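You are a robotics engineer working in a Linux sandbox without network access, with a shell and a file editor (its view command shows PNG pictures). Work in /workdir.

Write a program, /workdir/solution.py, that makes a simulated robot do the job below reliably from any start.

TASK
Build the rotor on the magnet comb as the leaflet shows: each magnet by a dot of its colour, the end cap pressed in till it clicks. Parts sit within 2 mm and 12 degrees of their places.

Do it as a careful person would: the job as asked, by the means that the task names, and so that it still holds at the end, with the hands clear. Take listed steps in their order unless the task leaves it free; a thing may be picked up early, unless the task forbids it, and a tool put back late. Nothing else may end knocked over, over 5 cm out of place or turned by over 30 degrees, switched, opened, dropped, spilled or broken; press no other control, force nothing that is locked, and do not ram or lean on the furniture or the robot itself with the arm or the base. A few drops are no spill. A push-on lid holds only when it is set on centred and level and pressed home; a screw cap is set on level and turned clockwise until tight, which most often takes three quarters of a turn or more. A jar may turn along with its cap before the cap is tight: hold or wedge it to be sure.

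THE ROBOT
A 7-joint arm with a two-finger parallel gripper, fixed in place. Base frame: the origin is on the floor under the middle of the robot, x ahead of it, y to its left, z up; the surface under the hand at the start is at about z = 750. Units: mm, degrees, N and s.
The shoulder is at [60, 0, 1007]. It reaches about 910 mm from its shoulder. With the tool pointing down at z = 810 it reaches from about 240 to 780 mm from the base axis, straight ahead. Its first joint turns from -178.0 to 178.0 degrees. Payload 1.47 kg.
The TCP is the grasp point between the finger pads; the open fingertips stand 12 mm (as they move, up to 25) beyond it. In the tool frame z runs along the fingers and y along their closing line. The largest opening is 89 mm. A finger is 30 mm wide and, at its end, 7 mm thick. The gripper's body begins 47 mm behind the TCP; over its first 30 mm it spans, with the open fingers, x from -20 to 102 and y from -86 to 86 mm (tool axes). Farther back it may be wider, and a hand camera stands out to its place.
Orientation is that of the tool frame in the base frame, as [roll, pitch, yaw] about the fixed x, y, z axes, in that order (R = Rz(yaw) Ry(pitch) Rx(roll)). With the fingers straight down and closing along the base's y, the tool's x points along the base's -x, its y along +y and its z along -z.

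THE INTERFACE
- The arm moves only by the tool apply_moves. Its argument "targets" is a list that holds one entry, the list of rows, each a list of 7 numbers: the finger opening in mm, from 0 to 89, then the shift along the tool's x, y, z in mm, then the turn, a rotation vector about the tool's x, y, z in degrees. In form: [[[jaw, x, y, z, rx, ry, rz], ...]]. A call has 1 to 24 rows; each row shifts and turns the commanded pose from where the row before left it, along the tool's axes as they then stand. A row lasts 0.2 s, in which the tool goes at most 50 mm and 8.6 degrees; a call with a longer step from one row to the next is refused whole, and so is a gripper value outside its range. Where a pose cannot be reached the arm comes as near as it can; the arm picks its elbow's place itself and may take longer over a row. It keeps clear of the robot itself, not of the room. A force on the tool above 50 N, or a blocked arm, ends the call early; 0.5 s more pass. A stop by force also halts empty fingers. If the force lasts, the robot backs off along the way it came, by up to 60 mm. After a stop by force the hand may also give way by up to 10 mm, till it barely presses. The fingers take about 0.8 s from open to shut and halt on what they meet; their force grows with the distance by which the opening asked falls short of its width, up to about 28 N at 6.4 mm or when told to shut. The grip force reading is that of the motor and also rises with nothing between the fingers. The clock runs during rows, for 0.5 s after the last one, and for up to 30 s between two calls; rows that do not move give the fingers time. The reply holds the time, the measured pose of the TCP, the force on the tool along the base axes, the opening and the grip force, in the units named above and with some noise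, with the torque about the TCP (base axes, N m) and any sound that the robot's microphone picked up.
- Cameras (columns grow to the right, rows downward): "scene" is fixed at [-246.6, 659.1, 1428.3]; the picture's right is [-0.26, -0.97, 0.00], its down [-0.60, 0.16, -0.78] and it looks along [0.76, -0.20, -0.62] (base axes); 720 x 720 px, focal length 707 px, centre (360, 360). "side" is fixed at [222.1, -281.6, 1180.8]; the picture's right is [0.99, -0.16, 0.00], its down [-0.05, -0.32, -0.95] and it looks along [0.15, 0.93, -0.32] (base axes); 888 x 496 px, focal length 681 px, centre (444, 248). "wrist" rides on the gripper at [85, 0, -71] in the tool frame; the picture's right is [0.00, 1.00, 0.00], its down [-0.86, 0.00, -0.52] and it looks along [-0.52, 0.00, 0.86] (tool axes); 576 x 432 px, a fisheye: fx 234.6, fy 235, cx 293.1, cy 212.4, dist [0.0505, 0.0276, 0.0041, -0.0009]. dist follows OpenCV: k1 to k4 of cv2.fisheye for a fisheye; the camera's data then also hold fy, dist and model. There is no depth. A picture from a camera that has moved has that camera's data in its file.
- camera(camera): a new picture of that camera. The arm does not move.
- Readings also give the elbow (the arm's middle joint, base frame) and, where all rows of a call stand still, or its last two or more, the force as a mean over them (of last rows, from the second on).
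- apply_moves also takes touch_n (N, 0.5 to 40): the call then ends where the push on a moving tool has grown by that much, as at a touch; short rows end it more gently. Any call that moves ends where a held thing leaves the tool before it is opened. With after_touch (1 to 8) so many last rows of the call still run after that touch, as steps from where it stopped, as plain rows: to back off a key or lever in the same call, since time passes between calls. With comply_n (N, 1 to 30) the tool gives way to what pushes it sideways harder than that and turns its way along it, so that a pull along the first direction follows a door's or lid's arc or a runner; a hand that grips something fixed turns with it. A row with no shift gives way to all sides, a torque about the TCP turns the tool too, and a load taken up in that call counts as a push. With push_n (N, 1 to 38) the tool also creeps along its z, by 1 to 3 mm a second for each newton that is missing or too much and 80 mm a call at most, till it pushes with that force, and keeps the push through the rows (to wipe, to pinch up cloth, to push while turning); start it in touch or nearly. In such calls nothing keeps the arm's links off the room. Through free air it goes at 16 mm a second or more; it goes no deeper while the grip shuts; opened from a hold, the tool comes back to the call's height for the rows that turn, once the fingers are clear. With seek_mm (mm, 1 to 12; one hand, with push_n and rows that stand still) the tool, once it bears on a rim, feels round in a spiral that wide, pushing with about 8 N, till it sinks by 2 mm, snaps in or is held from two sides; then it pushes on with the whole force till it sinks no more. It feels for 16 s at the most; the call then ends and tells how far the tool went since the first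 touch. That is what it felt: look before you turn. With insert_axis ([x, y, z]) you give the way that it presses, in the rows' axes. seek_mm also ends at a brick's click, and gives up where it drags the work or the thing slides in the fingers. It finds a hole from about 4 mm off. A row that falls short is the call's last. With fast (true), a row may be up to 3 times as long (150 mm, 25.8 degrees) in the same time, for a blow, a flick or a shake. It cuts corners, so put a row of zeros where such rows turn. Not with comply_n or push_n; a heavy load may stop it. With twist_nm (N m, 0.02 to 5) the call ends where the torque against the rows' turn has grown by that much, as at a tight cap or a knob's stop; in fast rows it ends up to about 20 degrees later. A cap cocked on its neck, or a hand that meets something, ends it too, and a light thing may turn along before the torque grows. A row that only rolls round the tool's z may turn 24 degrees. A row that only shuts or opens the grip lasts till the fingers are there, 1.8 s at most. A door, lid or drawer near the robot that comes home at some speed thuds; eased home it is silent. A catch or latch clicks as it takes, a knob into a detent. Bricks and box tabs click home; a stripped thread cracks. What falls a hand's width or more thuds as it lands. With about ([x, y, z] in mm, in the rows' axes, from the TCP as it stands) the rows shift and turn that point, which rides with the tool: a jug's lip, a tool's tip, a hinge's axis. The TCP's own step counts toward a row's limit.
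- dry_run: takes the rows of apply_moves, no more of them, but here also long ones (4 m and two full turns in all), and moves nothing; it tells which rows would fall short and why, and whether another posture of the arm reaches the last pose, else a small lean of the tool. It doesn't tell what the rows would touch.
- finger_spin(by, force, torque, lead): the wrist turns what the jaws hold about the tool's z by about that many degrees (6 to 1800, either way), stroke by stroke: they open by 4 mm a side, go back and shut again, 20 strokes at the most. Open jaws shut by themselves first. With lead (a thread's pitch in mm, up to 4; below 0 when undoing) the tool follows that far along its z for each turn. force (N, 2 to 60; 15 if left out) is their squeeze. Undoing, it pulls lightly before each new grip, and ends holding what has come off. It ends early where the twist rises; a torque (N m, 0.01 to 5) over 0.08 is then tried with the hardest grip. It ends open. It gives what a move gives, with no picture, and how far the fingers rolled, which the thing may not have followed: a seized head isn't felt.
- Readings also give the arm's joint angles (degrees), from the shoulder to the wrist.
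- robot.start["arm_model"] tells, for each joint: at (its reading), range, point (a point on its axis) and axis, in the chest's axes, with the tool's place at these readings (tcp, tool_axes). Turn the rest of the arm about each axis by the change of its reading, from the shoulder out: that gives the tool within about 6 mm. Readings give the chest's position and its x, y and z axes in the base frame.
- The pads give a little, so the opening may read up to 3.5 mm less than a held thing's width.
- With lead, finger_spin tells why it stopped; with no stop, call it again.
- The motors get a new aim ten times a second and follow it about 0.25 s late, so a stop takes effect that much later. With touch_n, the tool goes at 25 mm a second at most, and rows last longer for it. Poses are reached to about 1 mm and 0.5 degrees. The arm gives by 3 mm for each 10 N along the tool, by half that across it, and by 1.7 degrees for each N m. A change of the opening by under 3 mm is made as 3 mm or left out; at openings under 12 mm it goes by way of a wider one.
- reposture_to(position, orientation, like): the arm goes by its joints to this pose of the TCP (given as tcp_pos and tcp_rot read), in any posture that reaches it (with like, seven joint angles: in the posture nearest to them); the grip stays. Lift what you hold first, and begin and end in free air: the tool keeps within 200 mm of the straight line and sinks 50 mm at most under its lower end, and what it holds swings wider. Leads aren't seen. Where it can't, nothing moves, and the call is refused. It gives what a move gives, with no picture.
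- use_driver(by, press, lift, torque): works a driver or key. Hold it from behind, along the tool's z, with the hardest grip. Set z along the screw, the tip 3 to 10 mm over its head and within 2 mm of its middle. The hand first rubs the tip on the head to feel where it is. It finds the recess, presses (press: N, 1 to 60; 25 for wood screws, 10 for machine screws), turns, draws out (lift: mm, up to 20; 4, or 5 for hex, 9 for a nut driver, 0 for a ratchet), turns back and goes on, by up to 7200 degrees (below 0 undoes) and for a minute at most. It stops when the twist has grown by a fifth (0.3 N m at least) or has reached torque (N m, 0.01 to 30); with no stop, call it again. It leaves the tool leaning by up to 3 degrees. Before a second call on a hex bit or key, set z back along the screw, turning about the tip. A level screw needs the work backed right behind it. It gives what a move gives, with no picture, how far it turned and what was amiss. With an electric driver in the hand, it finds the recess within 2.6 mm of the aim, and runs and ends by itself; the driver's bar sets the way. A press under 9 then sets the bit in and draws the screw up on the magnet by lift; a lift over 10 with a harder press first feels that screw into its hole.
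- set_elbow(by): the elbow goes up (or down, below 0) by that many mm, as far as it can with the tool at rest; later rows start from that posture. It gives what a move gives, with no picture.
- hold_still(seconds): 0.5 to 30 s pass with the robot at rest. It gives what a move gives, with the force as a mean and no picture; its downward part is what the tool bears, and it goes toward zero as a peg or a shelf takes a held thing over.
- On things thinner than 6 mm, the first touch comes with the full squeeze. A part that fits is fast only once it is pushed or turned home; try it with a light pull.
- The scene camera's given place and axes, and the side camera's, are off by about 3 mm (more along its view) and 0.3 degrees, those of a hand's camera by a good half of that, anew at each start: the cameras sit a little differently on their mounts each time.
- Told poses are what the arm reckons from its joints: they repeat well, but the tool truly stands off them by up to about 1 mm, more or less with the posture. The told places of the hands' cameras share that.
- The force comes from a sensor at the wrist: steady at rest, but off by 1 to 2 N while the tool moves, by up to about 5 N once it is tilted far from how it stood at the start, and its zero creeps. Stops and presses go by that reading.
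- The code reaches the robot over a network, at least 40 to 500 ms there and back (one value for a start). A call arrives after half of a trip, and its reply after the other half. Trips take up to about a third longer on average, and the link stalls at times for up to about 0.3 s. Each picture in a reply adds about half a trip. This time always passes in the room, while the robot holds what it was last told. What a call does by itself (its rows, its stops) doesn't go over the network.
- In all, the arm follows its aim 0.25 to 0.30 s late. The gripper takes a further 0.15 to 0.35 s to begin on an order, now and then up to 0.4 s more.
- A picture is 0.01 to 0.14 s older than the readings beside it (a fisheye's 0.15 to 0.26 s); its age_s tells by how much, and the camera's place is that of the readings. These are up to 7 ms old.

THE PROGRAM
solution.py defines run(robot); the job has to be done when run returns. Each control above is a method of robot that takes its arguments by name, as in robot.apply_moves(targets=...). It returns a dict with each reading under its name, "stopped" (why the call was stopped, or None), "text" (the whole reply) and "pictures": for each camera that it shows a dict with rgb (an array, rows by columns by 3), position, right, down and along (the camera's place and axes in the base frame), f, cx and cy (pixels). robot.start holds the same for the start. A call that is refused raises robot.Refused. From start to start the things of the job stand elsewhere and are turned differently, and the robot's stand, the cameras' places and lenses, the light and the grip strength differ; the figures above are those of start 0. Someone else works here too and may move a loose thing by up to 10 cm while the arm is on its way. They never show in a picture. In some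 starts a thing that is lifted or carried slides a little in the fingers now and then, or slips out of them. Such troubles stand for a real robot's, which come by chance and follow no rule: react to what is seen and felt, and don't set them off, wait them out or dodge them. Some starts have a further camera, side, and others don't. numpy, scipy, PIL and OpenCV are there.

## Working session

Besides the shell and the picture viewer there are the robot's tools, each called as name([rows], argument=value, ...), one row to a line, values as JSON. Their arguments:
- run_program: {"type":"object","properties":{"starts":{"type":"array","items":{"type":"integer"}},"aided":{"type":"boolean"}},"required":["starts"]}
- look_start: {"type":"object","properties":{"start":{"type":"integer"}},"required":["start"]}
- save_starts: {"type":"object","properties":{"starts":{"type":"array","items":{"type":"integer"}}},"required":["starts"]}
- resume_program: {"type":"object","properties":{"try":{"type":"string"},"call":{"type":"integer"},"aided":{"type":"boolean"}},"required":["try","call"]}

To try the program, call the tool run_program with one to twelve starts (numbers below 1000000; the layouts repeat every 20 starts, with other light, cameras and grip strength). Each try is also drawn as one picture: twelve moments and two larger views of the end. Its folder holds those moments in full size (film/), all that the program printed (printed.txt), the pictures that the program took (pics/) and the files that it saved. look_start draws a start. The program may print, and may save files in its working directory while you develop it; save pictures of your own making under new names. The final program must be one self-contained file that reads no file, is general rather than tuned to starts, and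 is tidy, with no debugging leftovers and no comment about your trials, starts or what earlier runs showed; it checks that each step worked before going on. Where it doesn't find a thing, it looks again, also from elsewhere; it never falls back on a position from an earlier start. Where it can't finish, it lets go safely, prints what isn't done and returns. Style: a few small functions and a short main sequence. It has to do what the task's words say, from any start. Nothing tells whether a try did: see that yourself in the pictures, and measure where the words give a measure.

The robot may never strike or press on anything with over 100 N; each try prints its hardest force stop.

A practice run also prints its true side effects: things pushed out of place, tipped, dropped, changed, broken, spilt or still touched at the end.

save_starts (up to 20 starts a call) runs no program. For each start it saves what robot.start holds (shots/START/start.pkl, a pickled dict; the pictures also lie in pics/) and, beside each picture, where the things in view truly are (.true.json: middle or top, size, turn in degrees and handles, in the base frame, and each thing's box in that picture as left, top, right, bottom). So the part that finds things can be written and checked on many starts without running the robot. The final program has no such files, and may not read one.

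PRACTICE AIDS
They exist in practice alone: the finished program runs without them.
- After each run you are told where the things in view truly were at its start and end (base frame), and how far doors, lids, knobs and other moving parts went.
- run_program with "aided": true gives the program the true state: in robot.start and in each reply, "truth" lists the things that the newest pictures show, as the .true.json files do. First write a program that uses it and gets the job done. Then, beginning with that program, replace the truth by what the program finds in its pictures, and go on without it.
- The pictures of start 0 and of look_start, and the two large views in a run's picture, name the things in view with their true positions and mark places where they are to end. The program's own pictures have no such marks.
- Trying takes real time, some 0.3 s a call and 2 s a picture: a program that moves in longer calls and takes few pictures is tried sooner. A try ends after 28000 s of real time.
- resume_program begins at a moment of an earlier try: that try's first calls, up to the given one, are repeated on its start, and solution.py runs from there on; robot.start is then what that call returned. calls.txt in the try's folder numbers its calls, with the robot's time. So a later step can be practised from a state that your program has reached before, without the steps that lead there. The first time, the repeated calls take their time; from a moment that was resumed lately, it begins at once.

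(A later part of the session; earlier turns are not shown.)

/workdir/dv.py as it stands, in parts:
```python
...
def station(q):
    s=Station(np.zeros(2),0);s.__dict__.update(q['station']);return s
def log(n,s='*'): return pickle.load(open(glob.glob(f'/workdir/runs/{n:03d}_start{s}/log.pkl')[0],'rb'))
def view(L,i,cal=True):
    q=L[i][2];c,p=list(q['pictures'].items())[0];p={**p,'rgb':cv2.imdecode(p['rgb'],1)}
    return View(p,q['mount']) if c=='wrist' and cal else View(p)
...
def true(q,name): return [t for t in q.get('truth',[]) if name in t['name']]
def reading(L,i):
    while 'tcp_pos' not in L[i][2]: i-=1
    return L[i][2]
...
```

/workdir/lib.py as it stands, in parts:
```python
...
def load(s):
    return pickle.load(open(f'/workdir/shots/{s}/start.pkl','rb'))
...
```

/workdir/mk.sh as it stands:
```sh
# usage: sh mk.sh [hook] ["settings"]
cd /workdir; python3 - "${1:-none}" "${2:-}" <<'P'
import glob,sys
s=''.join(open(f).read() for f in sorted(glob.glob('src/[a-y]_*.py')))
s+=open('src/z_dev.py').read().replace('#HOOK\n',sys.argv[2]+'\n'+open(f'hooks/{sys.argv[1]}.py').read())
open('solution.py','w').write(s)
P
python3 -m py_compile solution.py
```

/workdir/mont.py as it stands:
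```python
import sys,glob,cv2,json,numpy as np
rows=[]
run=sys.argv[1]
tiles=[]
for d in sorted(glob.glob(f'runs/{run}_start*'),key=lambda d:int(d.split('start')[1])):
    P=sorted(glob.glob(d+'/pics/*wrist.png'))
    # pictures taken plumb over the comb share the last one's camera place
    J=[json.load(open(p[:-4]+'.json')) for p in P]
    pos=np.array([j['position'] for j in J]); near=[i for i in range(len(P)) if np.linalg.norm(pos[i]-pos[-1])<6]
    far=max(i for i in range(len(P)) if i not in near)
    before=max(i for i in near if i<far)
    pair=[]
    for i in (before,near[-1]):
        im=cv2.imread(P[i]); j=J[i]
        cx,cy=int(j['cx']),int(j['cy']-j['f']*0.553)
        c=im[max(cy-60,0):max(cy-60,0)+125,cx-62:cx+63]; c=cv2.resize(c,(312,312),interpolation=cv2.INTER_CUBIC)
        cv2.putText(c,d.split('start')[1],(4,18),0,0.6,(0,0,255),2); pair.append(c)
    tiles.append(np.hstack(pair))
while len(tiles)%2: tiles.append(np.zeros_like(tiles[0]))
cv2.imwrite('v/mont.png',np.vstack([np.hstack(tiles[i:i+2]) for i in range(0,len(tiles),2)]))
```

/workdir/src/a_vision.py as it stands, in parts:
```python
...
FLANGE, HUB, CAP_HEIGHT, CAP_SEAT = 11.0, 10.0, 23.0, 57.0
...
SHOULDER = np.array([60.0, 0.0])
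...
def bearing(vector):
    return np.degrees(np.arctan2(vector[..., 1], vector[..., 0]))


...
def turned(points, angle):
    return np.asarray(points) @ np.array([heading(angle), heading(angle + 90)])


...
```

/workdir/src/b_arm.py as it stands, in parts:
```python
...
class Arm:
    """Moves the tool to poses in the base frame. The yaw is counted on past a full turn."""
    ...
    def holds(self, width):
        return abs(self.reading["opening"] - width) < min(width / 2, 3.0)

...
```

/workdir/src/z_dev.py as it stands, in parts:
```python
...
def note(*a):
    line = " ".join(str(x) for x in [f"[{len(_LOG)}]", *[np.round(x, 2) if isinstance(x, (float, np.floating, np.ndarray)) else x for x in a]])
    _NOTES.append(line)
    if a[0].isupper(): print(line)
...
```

run_program(starts=[413,434,455,476,497,518,539,560,581,602], aided=false)

```text
start 413: the program ran to its end; ended at 500 s after 313 calls; force stops 0; side effects: none; picture: runs/033_start413/film.png
truly, at the start (base frame, mm): steel rotor ring middle [348.0, -160.0, 769.0], turned -163.0 degrees; red magnet blank middle [378.0, 52.0, 772.0], turned -90.0 degrees; red magnet blank middle [378.0, 24.0, 772.0], turned -90.0 degrees; red magnet blank middle [378.0, -4.0, 772.0], turned -90.0 degrees; red magnet blank middle [378.0, -32.0, 772.0], turned -90.0 degrees; red magnet blank middle [422.0, 38.0, 772.0], turned -90.0 degrees; red magnet blank middle [422.0, 10.0, 772.0], turned -90.0 degrees; red magnet blank middle [422.0, -18.0, 772.0], turned -90.0 degrees; blue magnet blank middle [378.0, -288.0, 772.0], turned -90.0 degrees; blue magnet blank middle [378.0, -316.0, 772.0], turned -90.0 degrees; blue magnet blank middle [378.0, -344.0, 772.0], turned -90.0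 degrees; blue magnet blank middle [378.0, -372.0, 772.0], turned -90.0 degrees; blue magnet blank middle [422.0, -302.0, 772.0], turned -90.0 degrees; blue magnet blank middle [422.0, -330.0, 772.0], turned -90.0 degrees; blue magnet blank middle [422.0, -358.0, 772.0], turned -90.0 degrees; spoked end cap middle [524.0, -382.0, 761.0], turned -24.0 degrees
truly, at the end (base frame, mm): steel rotor ring middle [490.0, -160.0, 793.0], turned -134.0 degrees; red magnet blank middle [512.0, -150.0, 790.0], turned -63.0 degrees; red magnet blank middle [496.0, -137.0, 790.0], turned -13.0 degrees; red magnet blank middle [475.0, -141.0, 790.0], turned -144.0 degrees; red magnet blank middle [466.0, -160.0, 790.0], turned -90.0 degrees; red magnet blank middle [475.0, -179.0, 790.0], turned -37.0 degrees; red magnet blank middle [496.0, -183.0, 790.0], turned -167.0 degrees; red magnet blank middle [512.0, -171.0, 790.0], turned -115.0 degrees; blue magnet blank middle [505.0, -142.0, 790.0], turned -39.0 degrees; blue magnet blank middle [485.0, -137.0, 790.0], turned -167.0 degrees; blue magnet blank middle [468.0, -150.0, 790.0], turned -115.0 degrees; blue magnet blank middle [469.0, -171.0, 790.0], turned -64.0 degrees; blue magnet blank middle [484.0, -184.0, 790.0], turned -12.0 degrees; blue magnet blank middle [505.0, -179.0, 790.0], turned -141.0 degrees; blue magnet blank middle [514.0, -160.0, 790.0], turned -91.0 degrees; spoked end cap middle [490.0, -160.0, 818.0], turned 31.0 degrees
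The rotor is built.

start 434: the program ran to its end; ended at 524 s after 266 calls; force stops 0; side effects: none; picture: runs/033_start434/film.png
truly, at the start (base frame, mm): steel rotor ring middle [462.0, 531.0, 769.0], turned -42.0 degrees; red magnet blank middle [336.0, 481.0, 772.0], turned -45.0 degrees; red magnet blank middle [356.0, 461.0, 772.0], turned -45.0 degrees; red magnet blank middle [376.0, 441.0, 772.0], turned -45.0 degrees; red magnet blank middle [396.0, 422.0, 772.0], turned -45.0 degrees; red magnet blank middle [377.0, 502.0, 772.0], turned -45.0 degrees; red magnet blank middle [397.0, 482.0, 772.0], turned -45.0 degrees; red magnet blank middle [417.0, 463.0, 772.0], turned -45.0 degrees; blue magnet blank middle [577.0, 241.0, 772.0], turned -45.0 degrees; blue magnet blank middle [597.0, 221.0, 772.0], turned -45.0 degrees; blue magnet blank middle [617.0, 201.0, 772.0], turned -45.0 degrees; blue magnet blank middle [636.0, 181.0, 772.0], turned -45.0 degrees; blue magnet blank middle [618.0, 262.0, 772.0], turned -45.0 degrees; blue magnet blank middle [638.0, 242.0, 772.0], turned -45.0 degrees; blue magnet blank middle [658.0, 222.0, 772.0], turned -45.0 degrees; spoked end cap middle [723.0, 267.0, 761.0], turned 48.0 degrees
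truly, at the end (base frame, mm): steel rotor ring middle [565.0, 410.0, 793.0], turned -47.0 degrees; red magnet blank middle [588.0, 418.0, 790.0], turned -70.0 degrees; red magnet blank middle [574.0, 433.0, 790.0], turned -20.0 degrees; red magnet blank middle [553.0, 431.0, 790.0], turned 32.0 degrees; red magnet blank middle [541.0, 413.0, 790.0], turned -98.0 degrees; red magnet blank middle [548.0, 393.0, 790.0], turned -45.0 degrees; red magnet blank middle [568.0, 386.0, 790.0], turned 4.0 degrees; red magnet blank middle [586.0, 397.0, 790.0], turned 58.0 degrees; blue magnet blank middle [582.0, 427.0, 790.0], turned -45.0 degrees; blue magnet blank middle [563.0, 434.0, 790.0], turned 5.0 degrees; blue magnet blank middle [545.0, 423.0, 790.0], turned 58.0 degrees; blue magnet blank middle [543.0, 402.0, 790.0], turned -70.0 degrees; blue magnet blank middle [557.0, 388.0, 790.0], turned -19.0 degrees; blue magnet blank middle [579.0, 390.0, 790.0], turned -146.0 degrees; blue magnet blank middle [589.0, 408.0, 790.0], turned -96.0 degrees; spoked end cap middle [565.0, 410.0, 818.0], turned 79.0 degrees
The rotor is built.

start 455: the program ran to its end; ended at 452 s after 264 calls; force stops 0; side effects: none; picture: runs/033_start455/film.png
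truly, at the start (base frame, mm): steel rotor ring middle [371.0, 458.0, 769.0], turned 120.0 degrees; red magnet blank middle [195.0, 410.0, 772.0], turned -45.0 degrees; red magnet blank middle [215.0, 390.0, 772.0], turned -45.0 degrees; red magnet blank middle [235.0, 371.0, 772.0], turned -45.0 degrees; red magnet blank middle [254.0, 351.0, 772.0], turned -45.0 degrees; red magnet blank middle [236.0, 431.0, 772.0], turned -45.0 degrees; red magnet blank middle [256.0, 412.0, 772.0], turned -45.0 degrees; red magnet blank middle [276.0, 392.0, 772.0], turned -45.0 degrees; blue magnet blank middle [436.0, 170.0, 772.0], turned -45.0 degrees; blue magnet blank middle [455.0, 150.0, 772.0], turned -45.0 degrees; blue magnet blank middle [475.0, 130.0, 772.0], turned -45.0 degrees; blue magnet blank middle [495.0, 111.0, 772.0], turned -45.0 degrees; blue magnet blank middle [477.0, 191.0, 772.0], turned -45.0 degrees; blue magnet blank middle [496.0, 171.0, 772.0], turned -45.0 degrees; blue magnet blank middle [516.0, 152.0, 772.0], turned -45.0 degrees; spoked end cap middle [283.0, 248.0, 761.0], turned -160.0 degrees
truly, at the end (base frame, mm): steel rotor ring middle [424.0, 339.0, 793.0], turned -26.0 degrees; red magnet blank middle [447.0, 348.0, 790.0], turned -71.0 degrees; red magnet blank middle [432.0, 362.0, 790.0], turned -20.0 degrees; red magnet blank middle [411.0, 360.0, 790.0], turned 32.0 degrees; red magnet blank middle [400.0, 342.0, 790.0], turned -97.0 degrees; red magnet blank middle [407.0, 323.0, 790.0], turned -49.0 degrees; red magnet blank middle [427.0, 316.0, 790.0], turned 5.0 degrees; red magnet blank middle [444.0, 327.0, 790.0], turned 60.0 degrees; blue magnet blank middle [441.0, 356.0, 790.0], turned -46.0 degrees;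 blue magnet blank middle [421.0, 364.0, 790.0], turned 6.0 degrees; blue magnet blank middle [404.0, 352.0, 790.0], turned 57.0 degrees; blue magnet blank middle [401.0, 332.0, 790.0], turned -71.0 degrees; blue magnet blank middle [417.0, 317.0, 790.0], turned -19.0 degrees; blue magnet blank middle [437.0, 319.0, 790.0], turned -151.0 degrees; blue magnet blank middle [448.0, 337.0, 790.0], turned -96.0 degrees; spoked end cap middle [424.0, 339.0, 818.0], turned -166.0 degrees
The rotor is built.

start 476: the program ran to its end; ended at 534 s after 297 calls; force stops 0; side effects: none; picture: runs/033_start476/film.png
truly, at the start (base frame, mm): steel rotor ring middle [361.0, -51.0, 769.0], turned 122.0 degrees; red magnet blank middle [378.0, 202.0, 772.0], turned -90.0 degrees; red magnet blank middle [378.0, 174.0, 772.0], turned -90.0 degrees; red magnet blank middle [378.0, 146.0, 772.0], turned -90.0 degrees; red magnet blank middle [378.0, 118.0, 772.0], turned -90.0 degrees; red magnet blank middle [422.0, 188.0, 772.0], turned -90.0 degrees; red magnet blank middle [422.0, 160.0, 772.0], turned -90.0 degrees; red magnet blank middle [422.0, 132.0, 772.0], turned -90.0 degrees; blue magnet blank middle [378.0, -138.0, 772.0], turned -90.0 degrees; blue magnet blank middle [378.0, -166.0, 772.0], turned -90.0 degrees; blue magnet blank middle [378.0, -194.0, 772.0], turned -90.0 degrees; blue magnet blank middle [378.0, -222.0, 772.0], turned -90.0 degrees; blue magnet blank middle [422.0, -152.0, 772.0], turned -90.0 degrees; blue magnet blank middle [422.0, -180.0, 772.0], turned -90.0 degrees; blue magnet blank middle [422.0, -208.0, 772.0], turned -90.0 degrees; spoked end cap middle [514.0, -180.0, 761.0], turned -29.0 degrees
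truly, at the end (base frame, mm): steel rotor ring middle [490.0, -10.0, 793.0], turned 170.0 degrees; red magnet blank middle [512.0, 0.0, 790.0], turned -66.0 degrees; red magnet blank middle [496.0, 14.0, 790.0], turned -14.0 degrees; red magnet blank middle [475.0, 9.0, 790.0], turned -142.0 degrees; red magnet blank middle [466.0, -10.0, 790.0], turned -90.0 degrees; red magnet blank middle [475.0, -29.0, 790.0], turned -40.0 degrees; red magnet blank middle [495.0, -33.0, 790.0], turned 13.0 degrees; red magnet blank middle [512.0, -20.0, 790.0], turned -119.0 degrees; blue magnet blank middle [505.0, 9.0, 790.0], turned -39.0 degrees; blue magnet blank middle [485.0, 14.0, 790.0], turned 13.0 degrees; blue magnet blank middle [468.0, 1.0, 790.0], turned -116.0 degrees; blue magnet blank middle [468.0, -21.0, 790.0], turned -65.0 degrees; blue magnet blank middle [484.0, -34.0, 790.0], turned 166.0 degrees; blue magnet blank middle [505.0, -29.0, 790.0], turned -142.0 degrees; blue magnet blank middle [514.0, -10.0, 790.0], turned -91.0 degrees; spoked end cap middle [490.0, -10.0, 818.0], turned 30.0 degrees
The rotor is built.

start 497: the program ran to its end; ended at 632 s after 340 calls; force stops 0; side effects: none; picture: runs/033_start497/film.png
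truly, at the start (base frame, mm): steel rotor ring middle [302.0, 613.0, 769.0], turned -132.0 degrees; red magnet blank middle [195.0, 552.0, 772.0], turned -45.0 degrees; red magnet blank middle [215.0, 532.0, 772.0], turned -45.0 degrees; red magnet blank middle [235.0, 512.0, 772.0], turned -45.0 degrees; red magnet blank middle [254.0, 492.0, 772.0], turned -45.0 degrees; red magnet blank middle [236.0, 573.0, 772.0], turned -45.0 degrees; red magnet blank middle [256.0, 553.0, 772.0], turned -45.0 degrees; red magnet blank middle [276.0, 533.0, 772.0], turned -45.0 degrees; blue magnet blank middle [435.0, 311.0, 772.0], turned -45.0 degrees; blue magnet blank middle [455.0, 292.0, 772.0], turned -45.0 degrees; blue magnet blank middle [475.0, 272.0, 772.0], turned -45.0 degrees; blue magnet blank middle [495.0, 252.0, 772.0], turned -45.0 degrees; blue magnet blank middle [476.0, 333.0, 772.0], turned -45.0 degrees; blue magnet blank middle [496.0, 313.0, 772.0], turned -45.0 degrees; blue magnet blank middle [516.0, 293.0, 772.0], turned -45.0 degrees; spoked end cap middle [345.0, 440.0, 761.0], turned -172.0 degrees
truly, at the end (base frame, mm): steel rotor ring middle [424.0, 481.0, 793.0], turned -147.0 degrees; red magnet blank middle [447.0, 489.0, 790.0], turned -74.0 degrees; red magnet blank middle [432.0, 504.0, 790.0], turned -21.0 degrees; red magnet blank middle [411.0, 501.0, 790.0], turned 32.0 degrees; red magnet blank middle [400.0, 484.0, 790.0], turned -97.0 degrees; red magnet blank middle [407.0, 464.0, 790.0], turned -46.0 degrees; red magnet blank middle [426.0, 457.0, 790.0], turned 4.0 degrees; red magnet blank middle [444.0, 468.0, 790.0], turned 57.0 degrees; blue magnet blank middle [441.0, 498.0, 790.0], turned -44.0 degrees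; blue magnet blank middle [448.0, 478.0, 790.0], turned 81.0 degrees; blue magnet blank middle [421.0, 505.0, 790.0], turned 4.0 degrees; blue magnet blank middle [403.0, 494.0, 790.0], turned 58.0 degrees; blue magnet blank middle [401.0, 473.0, 790.0], turned -69.0 degrees; blue magnet blank middle [416.0, 459.0, 790.0], turned -19.0 degrees; blue magnet blank middle [437.0, 460.0, 790.0], turned -147.0 degrees; spoked end cap middle [424.0, 481.0, 818.0], turned -165.0 degrees
The rotor is built.

start 518: the program ran to its end; ended at 475 s after 279 calls; force stops 0; side effects: none; picture: runs/033_start518/film.png
truly, at the start (base frame, mm): steel rotor ring middle [305.0, 278.0, 769.0], turned -21.0 degrees; red magnet blank middle [378.0, 252.0, 772.0], turned -90.0 degrees; red magnet blank middle [378.0, 224.0, 772.0], turned -90.0 degrees; red magnet blank middle [378.0, 196.0, 772.0], turned -90.0 degrees; red magnet blank middle [378.0, 168.0, 772.0], turned -90.0 degrees; red magnet blank middle [422.0, 238.0, 772.0], turned -90.0 degrees; red magnet blank middle [422.0, 210.0, 772.0], turned -90.0 degrees; red magnet blank middle [422.0, 182.0, 772.0], turned -90.0 degrees; blue magnet blank middle [378.0, -88.0, 772.0], turned -90.0 degrees; blue magnet blank middle [378.0, -116.0, 772.0], turned -90.0 degrees; blue magnet blank middle [378.0, -144.0, 772.0], turned -90.0 degrees; blue magnet blank middle [378.0, -172.0, 772.0], turned -90.0 degrees; blue magnet blank middle [422.0, -102.0, 772.0], turned -90.0 degrees; blue magnet blank middle [422.0, -130.0, 772.0], turned -90.0 degrees; blue magnet blank middle [422.0, -158.0, 772.0], turned -90.0 degrees; spoked end cap middle [521.0, -108.0, 761.0], turned -77.0 degrees
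truly, at the end (base frame, mm): steel rotor ring middle [490.0, 40.0, 793.0], turned 28.0 degrees; red magnet blank middle [512.0, 50.0, 790.0], turned -64.0 degrees; red magnet blank middle [495.0, 63.0, 790.0], turned -16.0 degrees; red magnet blank middle [475.0, 59.0, 790.0], turned -142.0 degrees; red magnet blank middle [466.0, 40.0, 790.0], turned -89.0 degrees; red magnet blank middle [475.0, 21.0, 790.0], turned -42.0 degrees; red magnet blank middle [496.0, 16.0, 790.0], turned 13.0 degrees; red magnet blank middle [512.0, 30.0, 790.0], turned -116.0 degrees; blue magnet blank middle [505.0, 59.0, 790.0], turned -41.0 degrees; blue magnet blank middle [485.0, 63.0, 790.0], turned 13.0 degrees; blue magnet blank middle [468.0, 51.0, 790.0], turned -116.0 degrees; blue magnet blank middle [469.0, 29.0, 790.0], turned -64.0 degrees; blue magnet blank middle [485.0, 16.0, 790.0], turned 167.0 degrees; blue magnet blank middle [505.0, 21.0, 790.0], turned -142.0 degrees; blue magnet blank middle [514.0, 40.0, 790.0], turned -90.0 degrees; spoked end cap middle [490.0, 40.0, 818.0], turned -31.0 degrees
The rotor is built.

start 539: the program ran to its end; ended at 502 s after 279 calls; force stops 0; side effects: none; picture: runs/033_start539/film.png
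truly, at the start (base frame, mm): steel rotor ring middle [392.0, 272.0, 769.0], turned -60.0 degrees; red magnet blank middle [266.0, 481.0, 772.0], turned -45.0 degrees; red magnet blank middle [285.0, 461.0, 772.0], turned -45.0 degrees; red magnet blank middle [305.0, 441.0, 772.0], turned -45.0 degrees; red magnet blank middle [325.0, 422.0, 772.0], turned -45.0 degrees; red magnet blank middle [307.0, 502.0, 772.0], turned -45.0 degrees; red magnet blank middle [326.0, 482.0, 772.0], turned -45.0 degrees; red magnet blank middle [346.0, 463.0, 772.0], turned -45.0 degrees; blue magnet blank middle [506.0, 241.0, 772.0], turned -45.0 degrees; blue magnet blank middle [526.0, 221.0, 772.0], turned -45.0 degrees; blue magnet blank middle [546.0, 201.0, 772.0], turned -45.0 degrees; blue magnet blank middle [566.0, 181.0, 772.0], turned -45.0 degrees; blue magnet blank middle [547.0, 262.0, 772.0], turned -45.0 degrees; blue magnet blank middle [567.0, 242.0, 772.0], turned -45.0 degrees; blue magnet blank middle [587.0, 222.0, 772.0], turned -45.0 degrees; spoked end cap middle [598.0, 338.0, 761.0], turned -106.0 degrees
truly, at the end (base frame, mm): steel rotor ring middle [495.0, 410.0, 793.0], turned -56.0 degrees; red magnet blank middle [518.0, 418.0, 790.0], turned -71.0 degrees; red magnet blank middle [503.0, 433.0, 790.0], turned -20.0 degrees; red magnet blank middle [481.0, 431.0, 790.0], turned 32.0 degrees; red magnet blank middle [471.0, 413.0, 790.0], turned -96.0 degrees; red magnet blank middle [478.0, 394.0, 790.0], turned -45.0 degrees; red magnet blank middle [498.0, 387.0, 790.0], turned 6.0 degrees; red magnet blank middle [515.0, 397.0, 790.0], turned 59.0 degrees; blue magnet blank middle [512.0, 428.0, 790.0], turned -46.0 degrees;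 blue magnet blank middle [492.0, 435.0, 790.0], turned 6.0 degrees; blue magnet blank middle [475.0, 423.0, 790.0], turned 56.0 degrees; blue magnet blank middle [472.0, 403.0, 790.0], turned -71.0 degrees; blue magnet blank middle [487.0, 387.0, 790.0], turned -20.0 degrees; blue magnet blank middle [508.0, 390.0, 790.0], turned -148.0 degrees; blue magnet blank middle [519.0, 408.0, 790.0], turned -98.0 degrees; spoked end cap middle [495.0, 410.0, 818.0], turned -47.0 degrees
The rotor is built.

start 560: the program ran to its end; ended at 490 s after 280 calls; force stops 0; side effects: none; picture: runs/033_start560/film.png
truly, at the start (base frame, mm): steel rotor ring middle [318.0, 694.0, 769.0], turned -74.0 degrees; red magnet blank middle [230.0, 587.0, 772.0], turned -45.0 degrees; red magnet blank middle [250.0, 567.0, 772.0], turned -45.0 degrees; red magnet blank middle [270.0, 547.0, 772.0], turned -45.0 degrees; red magnet blank middle [290.0, 528.0, 772.0], turned -45.0 degrees; red magnet blank middle [271.0, 608.0, 772.0], turned -45.0 degrees; red magnet blank middle [291.0, 588.0, 772.0], turned -45.0 degrees; red magnet blank middle [311.0, 569.0, 772.0], turned -45.0 degrees; blue magnet blank middle [471.0, 347.0, 772.0], turned -45.0 degrees; blue magnet blank middle [491.0, 327.0, 772.0], turned -45.0 degrees; blue magnet blank middle [510.0, 307.0, 772.0], turned -45.0 degrees; blue magnet blank middle [530.0, 287.0, 772.0], turned -45.0 degrees; blue magnet blank middle [512.0, 368.0, 772.0], turned -45.0 degrees; blue magnet blank middle [532.0, 348.0, 772.0], turned -45.0 degrees; blue magnet blank middle [551.0, 328.0, 772.0], turned -45.0 degrees; spoked end cap middle [628.0, 401.0, 761.0], turned 132.0 degrees
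truly, at the end (base frame, mm): steel rotor ring middle [459.0, 516.0, 793.0], turned -109.0 degrees; red magnet blank middle [482.0, 525.0, 790.0], turned -70.0 degrees; red magnet blank middle [468.0, 539.0, 790.0], turned -21.0 degrees; red magnet blank middle [446.0, 537.0, 790.0], turned 34.0 degrees; red magnet blank middle [435.0, 519.0, 790.0], turned -98.0 degrees; red magnet blank middle [443.0, 499.0, 790.0], turned -45.0 degrees; red magnet blank middle [462.0, 493.0, 790.0], turned 6.0 degrees; red magnet blank middle [479.0, 504.0, 790.0], turned 57.0 degrees; blue magnet blank middle [477.0, 533.0, 790.0], turned -44.0 degrees; blue magnet blank middle [456.0, 541.0, 790.0], turned 7.0 degrees; blue magnet blank middle [439.0, 529.0, 790.0], turned 59.0 degrees; blue magnet blank middle [437.0, 508.0, 790.0], turned -73.0 degrees; blue magnet blank middle [451.0, 494.0, 790.0], turned -19.0 degrees; blue magnet blank middle [472.0, 496.0, 790.0], turned -148.0 degrees; blue magnet blank middle [483.0, 513.0, 790.0], turned -96.0 degrees; spoked end cap middle [459.0, 516.0, 818.0], turned -163.0 degrees
The rotor is built.

start 581: the program ran to its end; ended at 590 s after 265 calls; force stops 0; side effects: none; picture: runs/033_start581/film.png
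truly, at the start (base frame, mm): steel rotor ring middle [385.0, 539.0, 769.0], turned -108.0 degrees; red magnet blank middle [266.0, 481.0, 772.0], turned -45.0 degrees; red magnet blank middle [285.0, 461.0, 772.0], turned -45.0 degrees; red magnet blank middle [305.0, 441.0, 772.0], turned -45.0 degrees; red magnet blank middle [325.0, 422.0, 772.0], turned -45.0 degrees; red magnet blank middle [307.0, 502.0, 772.0], turned -45.0 degrees; red magnet blank middle [326.0, 482.0, 772.0], turned -45.0 degrees; red magnet blank middle [346.0, 463.0, 772.0], turned -45.0 degrees; blue magnet blank middle [506.0, 241.0, 772.0], turned -45.0 degrees; blue magnet blank middle [526.0, 221.0, 772.0], turned -45.0 degrees; blue magnet blank middle [546.0, 201.0, 772.0], turned -45.0 degrees; blue magnet blank middle [566.0, 181.0, 772.0], turned -45.0 degrees; blue magnet blank middle [547.0, 262.0, 772.0], turned -45.0 degrees; blue magnet blank middle [567.0, 242.0, 772.0], turned -45.0 degrees; blue magnet blank middle [587.0, 222.0, 772.0], turned -45.0 degrees; spoked end cap middle [712.0, 274.0, 761.0], turned 65.0 degrees
truly, at the end (base frame, mm): steel rotor ring middle [495.0, 410.0, 793.0], turned -122.0 degrees; red magnet blank middle [518.0, 418.0, 790.0], turned -73.0 degrees; red magnet blank middle [502.0, 433.0, 790.0], turned -20.0 degrees; red magnet blank middle [482.0, 431.0, 790.0], turned 35.0 degrees; red magnet blank middle [471.0, 413.0, 790.0], turned -95.0 degrees; red magnet blank middle [478.0, 393.0, 790.0], turned -45.0 degrees; red magnet blank middle [498.0, 387.0, 790.0], turned 6.0 degrees; red magnet blank middle [515.0, 398.0, 790.0], turned 58.0 degrees; blue magnet blank middle [512.0, 427.0, 790.0], turned -50.0 degrees;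 blue magnet blank middle [492.0, 434.0, 790.0], turned 8.0 degrees; blue magnet blank middle [474.0, 424.0, 790.0], turned 58.0 degrees; blue magnet blank middle [472.0, 402.0, 790.0], turned -73.0 degrees; blue magnet blank middle [487.0, 388.0, 790.0], turned -21.0 degrees; blue magnet blank middle [508.0, 390.0, 790.0], turned -148.0 degrees; blue magnet blank middle [519.0, 408.0, 790.0], turned -97.0 degrees; spoked end cap middle [495.0, 410.0, 818.0], turned -105.0 degrees
The rotor is built.

start 602: the program ran to its end; ended at 567 s after 264 calls; force stops 0; side effects: none; picture: runs/033_start602/film.png
truly, at the start (base frame, mm): steel rotor ring middle [380.0, 336.0, 769.0], turned -87.0 degrees; red magnet blank middle [230.0, 516.0, 772.0], turned -45.0 degrees; red magnet blank middle [250.0, 496.0, 772.0], turned -45.0 degrees; red magnet blank middle [270.0, 477.0, 772.0], turned -45.0 degrees; red magnet blank middle [290.0, 457.0, 772.0], turned -45.0 degrees; red magnet blank middle [271.0, 538.0, 772.0], turned -45.0 degrees; red magnet blank middle [291.0, 518.0, 772.0], turned -45.0 degrees; red magnet blank middle [311.0, 498.0, 772.0], turned -45.0 degrees; blue magnet blank middle [471.0, 276.0, 772.0], turned -45.0 degrees; blue magnet blank middle [491.0, 256.0, 772.0], turned -45.0 degrees; blue magnet blank middle [510.0, 236.0, 772.0], turned -45.0 degrees; blue magnet blank middle [530.0, 217.0, 772.0], turned -45.0 degrees; blue magnet blank middle [512.0, 297.0, 772.0], turned -45.0 degrees; blue magnet blank middle [532.0, 277.0, 772.0], turned -45.0 degrees; blue magnet blank middle [551.0, 258.0, 772.0], turned -45.0 degrees; spoked end cap middle [591.0, 310.0, 761.0], turned -70.0 degrees
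truly, at the end (base frame, mm): steel rotor ring middle [459.0, 445.0, 793.0], turned -93.0 degrees; red magnet blank middle [482.0, 454.0, 790.0], turned -72.0 degrees; red magnet blank middle [467.0, 469.0, 790.0], turned -20.0 degrees; red magnet blank middle [446.0, 466.0, 790.0], turned 32.0 degrees; red magnet blank middle [436.0, 449.0, 790.0], turned -96.0 degrees; red magnet blank middle [442.0, 428.0, 790.0], turned -46.0 degrees; red magnet blank middle [463.0, 422.0, 790.0], turned 6.0 degrees; red magnet blank middle [479.0, 433.0, 790.0], turned 58.0 degrees; blue magnet blank middle [477.0, 463.0, 790.0], turned -45.0 degrees; blue magnet blank middle [457.0, 470.0, 790.0], turned 5.0 degrees; blue magnet blank middle [439.0, 458.0, 790.0], turned 60.0 degrees; blue magnet blank middle [452.0, 423.0, 790.0], turned -15.0 degrees; blue magnet blank middle [473.0, 425.0, 790.0], turned -148.0 degrees; blue magnet blank middle [483.0, 443.0, 790.0], turned -97.0 degrees; spoked end cap middle [459.0, 445.0, 818.0], turned -45.0 degrees; leaflet middle [623.0, 552.0, 883.0], turned -52.0 degrees
The rotor is built.
```

```bash
cd /workdir && python3 - <<'P'
for s in (413,434,455,476,497,518,539,560,581,602):
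    L=[l.split() for l in open(f'runs/033_start{s}/calls.txt')]
    out=[];n=0
    for l in L:
        if l[3]=='camera':
            out.append(f'{n}m C{l[0]}' if n>1 else 'c'); n=0
        else: n+=1
    print(s,' '.join(out),n)
P
python3 - <<'P'
import re
s=open('/workdir/mont.py').read()
s=s.replace("""near=[i for i in range(len(P)) if np.linalg.norm(pos[i]-pos[-1])<6]""","""near=[i for i in range(len(P)) if np.linalg.norm(pos[i]-pos[-1])<14]""")
open('/workdir/mont.py','w').write(s)
P
python3 mont.py 033
```

```text
413 c 6m C9 c c c c c 2m C22 c c c c c c 3m C38 9m C48 c c 85m C138 c c 103m C246 c c c 3m C256 40m C297 13m C311 2
434 c 6m C9 c c c c c 2m C22 c c c c c c 3m C38 9m C48 c c 85m C138 c c 85m C228 c c c 3m C238 10m C249 14m C264 2
455 c 6m C9 c c c c c 2m C22 c c c c c c 3m C38 9m C48 c c 85m C138 c c 85m C228 c c c 3m C238 9m C248 13m C262 2
476 2m C3 6m C10 c c c c c 2m C23 c c c 2m C32 c c 3m C40 9m C50 c c 85m C140 c c 88m C233 c c c 3m C243 40m C284 10m C295 2
497 c 6m C9 c c c c c 2m C22 c c c c c c 3m C38 9m C48 c 2m C53 85m C139 c c 21m C165 c 61m C229 c c c c c c c c 15m C261 c c 19m C285 c c 13m C303 c c c 3m C313 9m C323 14m C338 2
518 2m C3 6m C10 c c c c c 2m C23 c c c c c c 3m C39 6m C46 c c 3m C54 9m C64 c c 85m C154 c c 85m C244 c c c 3m C254 9m C264 12m C277 2
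539 c 6m C9 c c c c c 2m C22 c c c c c c 3m C38 9m C48 c c 85m C138 c c 85m C228 c c c 3m C238 24m C263 13m C277 2
560 c 6m C9 c c c c c 2m C22 c c c c c c 3m C38 9m C48 c c 85m C138 c c 85m C228 c c c 3m C238 25m C264 13m C278 2
581 c 6m C9 c c c c c 2m C22 c c c c c c 3m C38 9m C48 c c 85m C138 c c 85m C228 c c c 3m C238 10m C249 13m C263 2
602 c 6m C9 c c c c c 2m C22 c c c c c c 3m C38 9m C48 c c 85m C138 c c 85m C228 c c c 3m C238 9m C248 13m C262 2
```

View /workdir/v/mont.png

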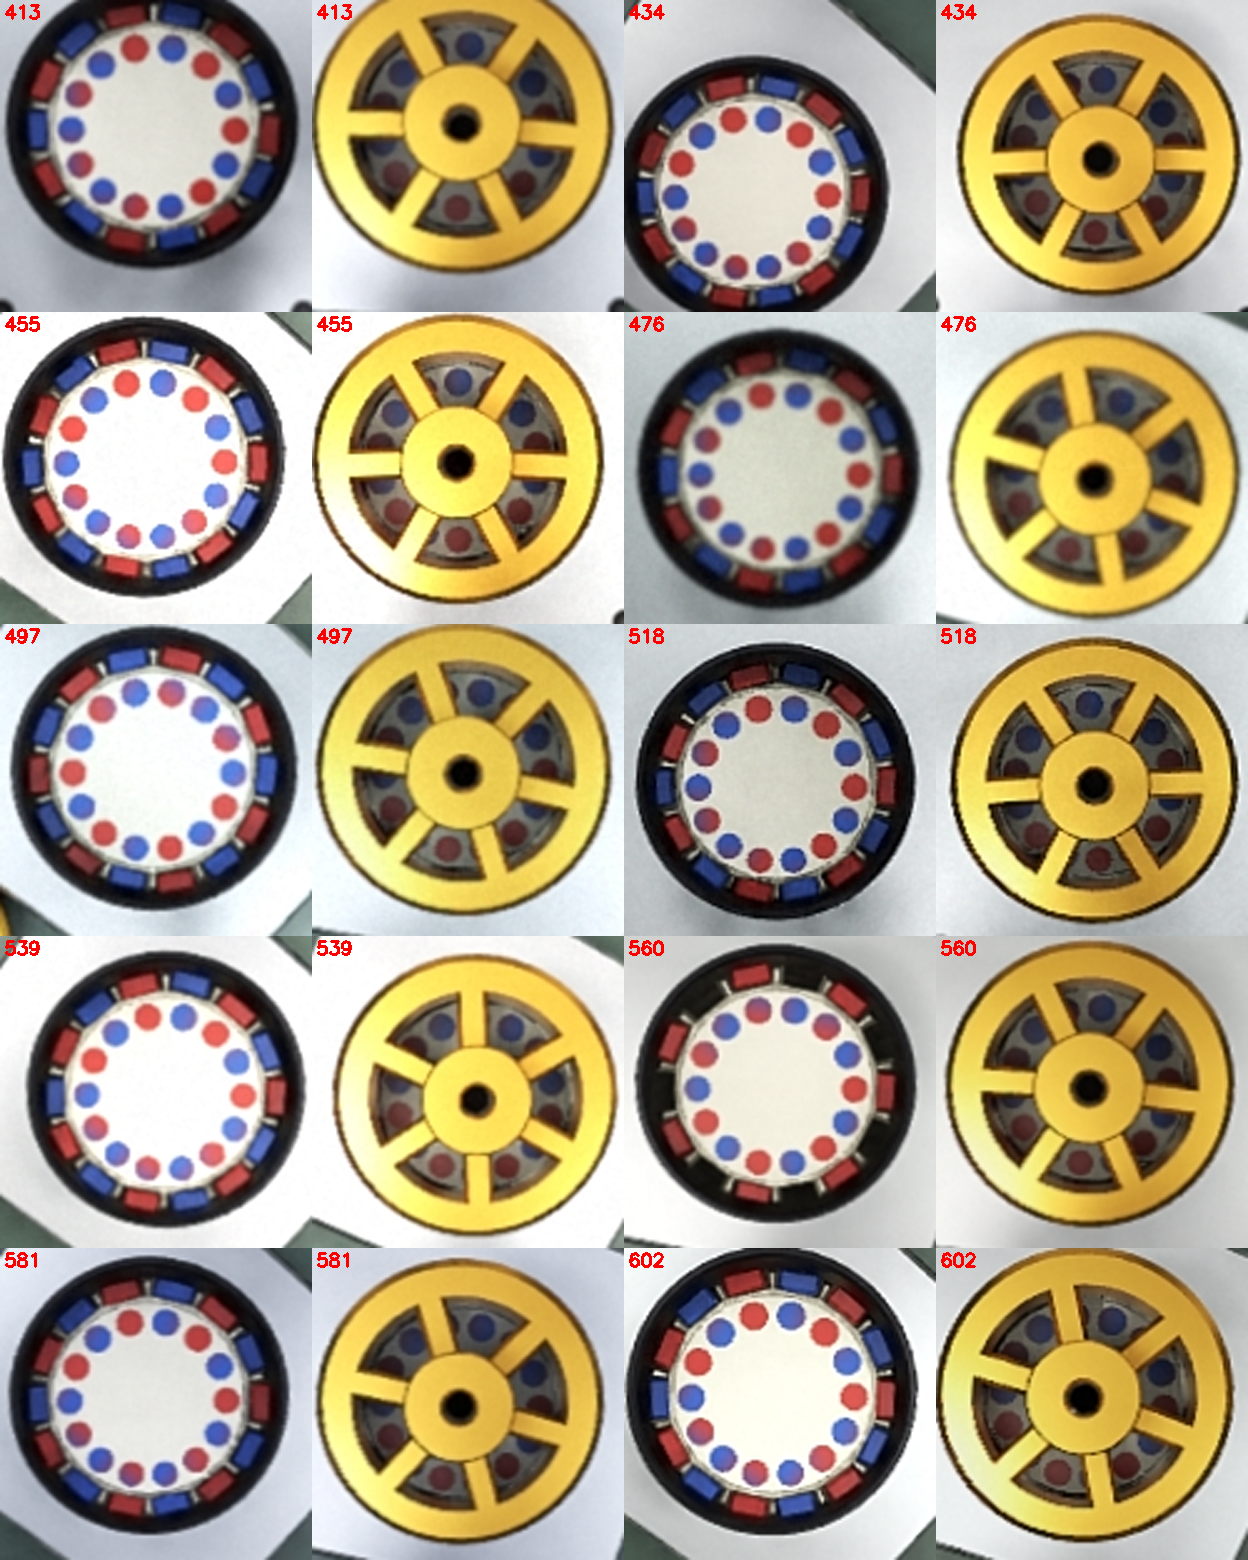

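View /workdir/runs/033_start497/film.png

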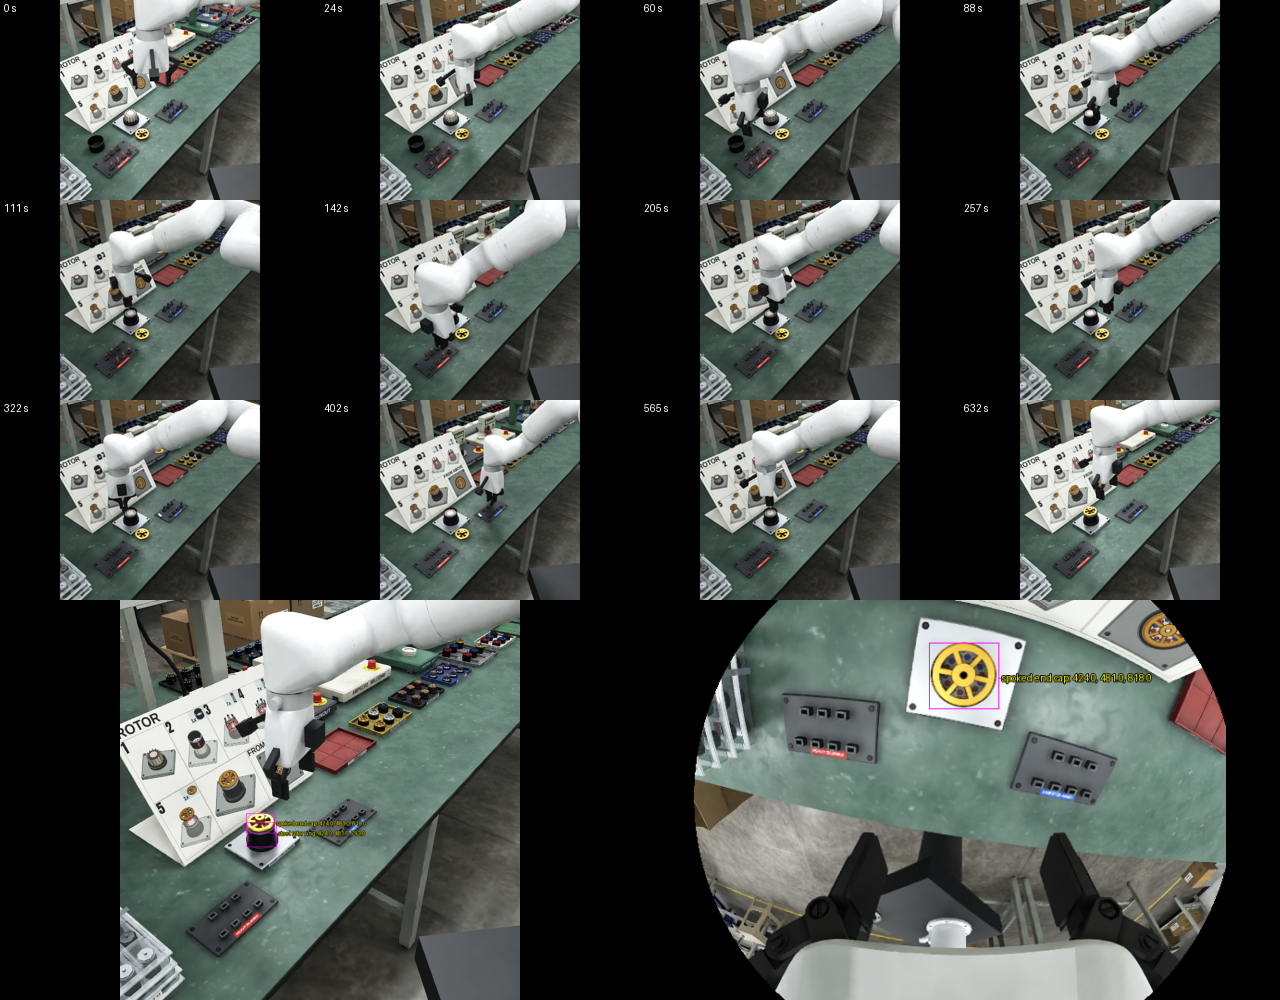

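```bash
cd /workdir && cat dv.py; cat hooks/parts.py; ls runs/*/log.pkl | wc -l; for d in runs/02[2-8]*; do echo $d $(grep -E "lowered|HUB|cap on" $d/notes.txt 2>/dev/null | tail -4 | tr '\n' '|' | cut -c1-200); done | head -60
```

```text
import pickle,glob,sys
_src=''.join(open(f).read() for f in sorted(glob.glob('/workdir/src/[a-y]_*.py')))
exec(_src)
from lib import save,tile
np.set_printoptions(suppress=True,linewidth=170)
def note(*a): pass
def truth_of(*a): pass
def station(q):
    s=Station(np.zeros(2),0);s.__dict__.update(q['station']);return s
def log(n,s='*'): return pickle.load(open(glob.glob(f'/workdir/runs/{n:03d}_start{s}/log.pkl')[0],'rb'))
def view(L,i,cal=True):
    q=L[i][2];c,p=list(q['pictures'].items())[0];p={**p,'rgb':cv2.imdecode(p['rgb'],1)}
    return View(p,q['mount']) if c=='wrist' and cal else View(p)
def pics(L,by=None): return [i for i,(n,k,q) in enumerate(L) if q['pictures'] and (by is None or by in q['by'])]
def crop(v,box=(160,320,213,373),size=400,label='',gamma=.7):
    im=v.rgb[box[0]:box[1],box[2]:box[3]];im=cv2.resize((255*(im/255.)**gamma).astype(np.uint8),(size,size*(box[1]-box[0])//(box[3]-box[2])),interpolation=cv2.INTER_CUBIC)
    cv2.putText(im,str(label),(3,16),0,.55,(255,255,0),2);return im
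def true(q,name): return [t for t in q.get('truth',[]) if name in t['name']]
def reading(L,i):
    while 'tcp_pos' not in L[i][2]: i-=1
    return L[i][2]
def inhand(L,i):
    r=reading(L,i);R=Rotation.from_euler('xyz',r['tcp_rot'],degrees=True);p=np.array(r['tcp_pos'])
    T=L[i][2].get('truth',[])
    if not T: return None
    t=min(T,key=lambda t:np.linalg.norm(np.array(t['centre'])-p-R.apply([0,0,25])))
    return t['name'][:6],R.inv().apply(np.array(t['centre'])-p).round(1).tolist(),t['tilt'],round(wrap(t['yaw']-r['tcp_rot'][2],180)),r['opening']
_carry = carry_to_comb
_DROP = {"ring": DROPS["ring"], "cap": DROPS["cap"], "rng": None}
def carry_to_comb(arm, station, foot, yaw):
    if _DROP["rng"] is None: _DROP["rng"] = np.random.default_rng(int(abs(arm.robot.start["tcp_pos"][0] * 10 + arm.robot.start["tcp_pos"][2] * 1000)) + SEED)
    rng = _DROP["rng"]; name = "ring" if arm.reading["opening"] > 40 else "cap"
    if _DROP[name] > 0:
        _DROP[name] -= 1
        goal = at(station.centre, station.travel); whole = np.linalg.norm(goal - arm.position)
        far = rng.uniform(3, FAR) if FAR > 0 else max(whole - rng.uniform(NEAR, -FAR), 3); way = (goal - arm.position) / whole
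        step = rng.uniform(8, 14); turn = (yaw - arm.yaw) / whole
        arm.move(arm.position + way * max(far - 2 * step, 1), arm.yaw + turn * max(far - 2 * step, 1))
        arm.move(arm.position + way * min(4 * step, 2 * far, whole - far + 2 * step), arm.yaw + turn * min(4 * step, 2 * far), jaw=arm.reading["opening"] + 6, step=step)
        arm.set_jaw(0.0)
        q = arm.robot.camera(camera="scene")
        note("DROPPED", name, whole - far, [(station.local(np.array(t["centre"][:2])).round().tolist(), t["centre"][2], t["tilt"]) for t in q["truth"] if name in t["name"]])
    return _carry(arm, station, foot, yaw)
def mount_magnets(arm, station, colour):
    station.mounted.add(colour)
72
runs/022_start141
runs/023_start1 [84] lowered [0. 0.] -1.2|[89] cap on 1.0 [0.88 0.53] False|[92] HUB 0.2 True|[105] cap on 1.0 [-0.18 0.03] True|
runs/023_start12 [44] lowered [0. 0.] -24.87|[50] cap on 0.0 [18.1 -0.52] False|[75] cap on 0.07 [ 13.38 -10.29] False|
runs/023_start16 [102] lowered [0. 0.] -1.05|[106] cap on 0.95 [0.19 0.19] False|[109] HUB 0.2 True|[118] cap on 0.95 [-0.14 0.37] True|
runs/024_start12 [57] lowered [-0.45 -0.78] -1.3|[62] cap on 1.0 [0.61 0. ] False|[65] HUB 0.3 True|[77] cap on 0.93 [-0.08 -0.15] True|
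runs/025_start14 [73] lowered [0. 0.] -1.35|[78] cap on 1.0 [-0.45 0.75] False|[81] HUB 0.1 True|[91] cap on 1.0 [-0.75 0.14] True|
runs/026_start0 [208] lowered [0. 0.] -0.85|[212] cap on 0.98 [0.19 0.18] False|[215] HUB 0.3 True|[225] cap on 1.0 [-0.8 0.19] True|
runs/026_start10 [175] lowered [0. 0.] -0.8|[179] cap on 0.99 [ 0.24 -0.18] False|[182] HUB 0.4 True|[190] cap on 0.91 [-0.66 -0.4 ] True|
runs/026_start13 [184] lowered [0. 0.] -0.6|[188] cap on 0.97 [0.08 0.53] False|[191] HUB 0.3 True|[201] cap on 1.0 [0. 0.51] True|
runs/026_start16 [52] cap on 0.01 [5.7 4.16] False|[71] cap on 0.95 [0.05 0.32] False|[74] HUB 0.3 True|[83] cap on 0.93 [0. 0.19] True|
runs/026_start3 [211] lowered [0. 0.] -1.0|[215] cap on 0.97 [-0.05 0.13] False|[218] HUB 0.4 True|[229] cap on 1.0 [-0.45 -0.43] True|
runs/026_start7 [175] lowered [0. 0.] -1.0|[179] cap on 1.0 [-0.23 0.83] False|[182] HUB 0.4 True|[192] cap on 0.98 [0.24 0.32] True|
runs/027_start17 [697] lowered [0. 0.] -5.15|[709] lowered [0. 0.] -5.3|[740] lowered [0. 0.] -4.97|[833] lowered [0. 0.] -5.14|
runs/027_start2 [567] lowered [0. 0.] -5.34|[594] lowered [0. 0.] -5.36|[618] lowered [0. 0.] -1.59|[643] lowered [0. 0.] -5.07|
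runs/027_start4 [610] lowered [0. 0.] -5.45|[653] lowered [0. 0.] -7.0|[677] lowered [0. 0.] -2.79|[702] lowered [0. 0.] -5.07|
runs/027_start5 [340] lowered [0. 0.] -5.15|[352] lowered [0. 0.] -4.9|[383] lowered [0. 0.] -5.1|[413] lowered [0. 0.] -5.15|
runs/028_start11 [533] lowered [0. 0.] -5.06|[570] lowered [0. 0.] -4.5|[594] lowered [0. 0.] -2.79|[619] lowered [0. 0.] -5.32|
runs/028_start17 [426] lowered [0. 0.] -3.55|[450] lowered [0. 0.] -2.59|[475] lowered [0. 0.] -5.28|[517] lowered [0. 0.] -5.08|
runs/028_start9 [359] lowered [0. 0.] -2.56|[383] lowered [0. 0.] -3.19|[408] lowered [0. 0.] -5.15|[450] lowered [0. 0.] -5.15|
```

```bash
cd /workdir && cat > bias.py <<'P'
from dv import *
import os
R={'ring':[],'cap':[]}
for f in sorted(glob.glob('runs/*/log.pkl')):
    if int(f[5:8])<8: continue
    try: L=pickle.load(open(f,'rb'))
    except Exception: continue
    for i,(n,k,q) in enumerate(L):
        if not q['pictures'] or 'wrist' not in q['pictures'] or 'by' not in q or 'station' not in q or 'mount' not in q: continue
        if q['by'][-3:-1]!=['find_part','look_down_on'] and q['by'][-4:-2]!=['find_part','look_down_on']: continue
        name='ring' if 'mount_ring' in q['by'] else 'cap'
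        T=true(q,name)
        if not T or T[0].get('tilt',0)>1: continue
        s=station(q); v=view(L,i); t=np.array(T[0]['centre'][:2])
        if abs(T[0]['centre'][2]-(769 if name=='ring' else 761))>1: continue
        c,con=(fit_ring if name=='ring' else fit_cap)(v,t,s.bench)
        out=bearing(t-SHOULDER)
        e=turned(c-t,-out); cam=turned(v.position[:2]-t,-out)
        R[name].append([*e,con,*cam,np.linalg.norm(t-SHOULDER),s.bench])
for name in R:
    a=np.array(R[name]); print(name,len(a),'mean',a[:,:2].mean(0).round(2),'sd',a[:,:2].std(0).round(2))
    for lo,hi in ((0,400),(400,500),(500,600),(600,700),(700,900)):
        m=(a[:,5]>=lo)&(a[:,5]<hi)
        if m.any(): print('  ',lo,hi,m.sum(),a[m,:2].mean(0).round(2),a[m,:2].std(0).round(2),a[m,3:5].mean(0).round(1))
P
python3 bias.py
```

```text
ring 66 mean [ 0.06 -0.73] sd [0.91 1.07]
   0 400 13 [-0.09 -0.79] [0.29 0.72] [-0.3 -1.2]
   400 500 17 [ 0.1  -0.14] [1.31 1.26] [28.1  6.5]
   500 600 18 [-0.2  -0.76] [0.61 0.85] [ -7.  -19.2]
   600 700 14 [ 0.24 -1.17] [0.97 1.15] [-1.8 -8.9]
   700 900 4 [ 0.88 -1.28] [0.13 0.21] [-0.2 -3.1]
cap 61 mean [-0.18  0.19] sd [0.92 0.74]
   0 400 18 [ 0.03 -0.03] [0.55 0.54] [11.6 -2.4]
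   400 500 15 [-0.25 -0.08] [0.76 0.69] [8.  1.1]
   500 600 3 [-1.07 -0.16] [0.84 0.84] [-0.2 -0.8]
   600 700 17 [-0.39  0.54] [1.18 0.62] [-7.1 18.3]
   700 900 8 [0.26 0.56] [0.9  0.89] [-22.5  42.8]
```

```bash
cd /workdir && cat > hooks/capnote.py <<'P'
_take = take_part
def take_part(arm, station, name):
    r = _take(arm, station, name)
    if name == "cap": note("FOOT", r[0], arm.yaw, arm.lean, arm.reading["opening"])
    return r
_wd = Arm.work_down
def _work_down(arm, position, enough, force):
    if arm.holds(2 * HUB): arm.robot.camera(camera="wrist"); note("OVER", arm.yaw, arm.lean, arm.position - position)
    return _wd(arm, position, enough, force)
Arm.work_down = _work_down
def mount_magnets(arm, station, colour):
    station.mounted.add(colour)
P
sh mk.sh capnote ""
```

```text
(no output)
```

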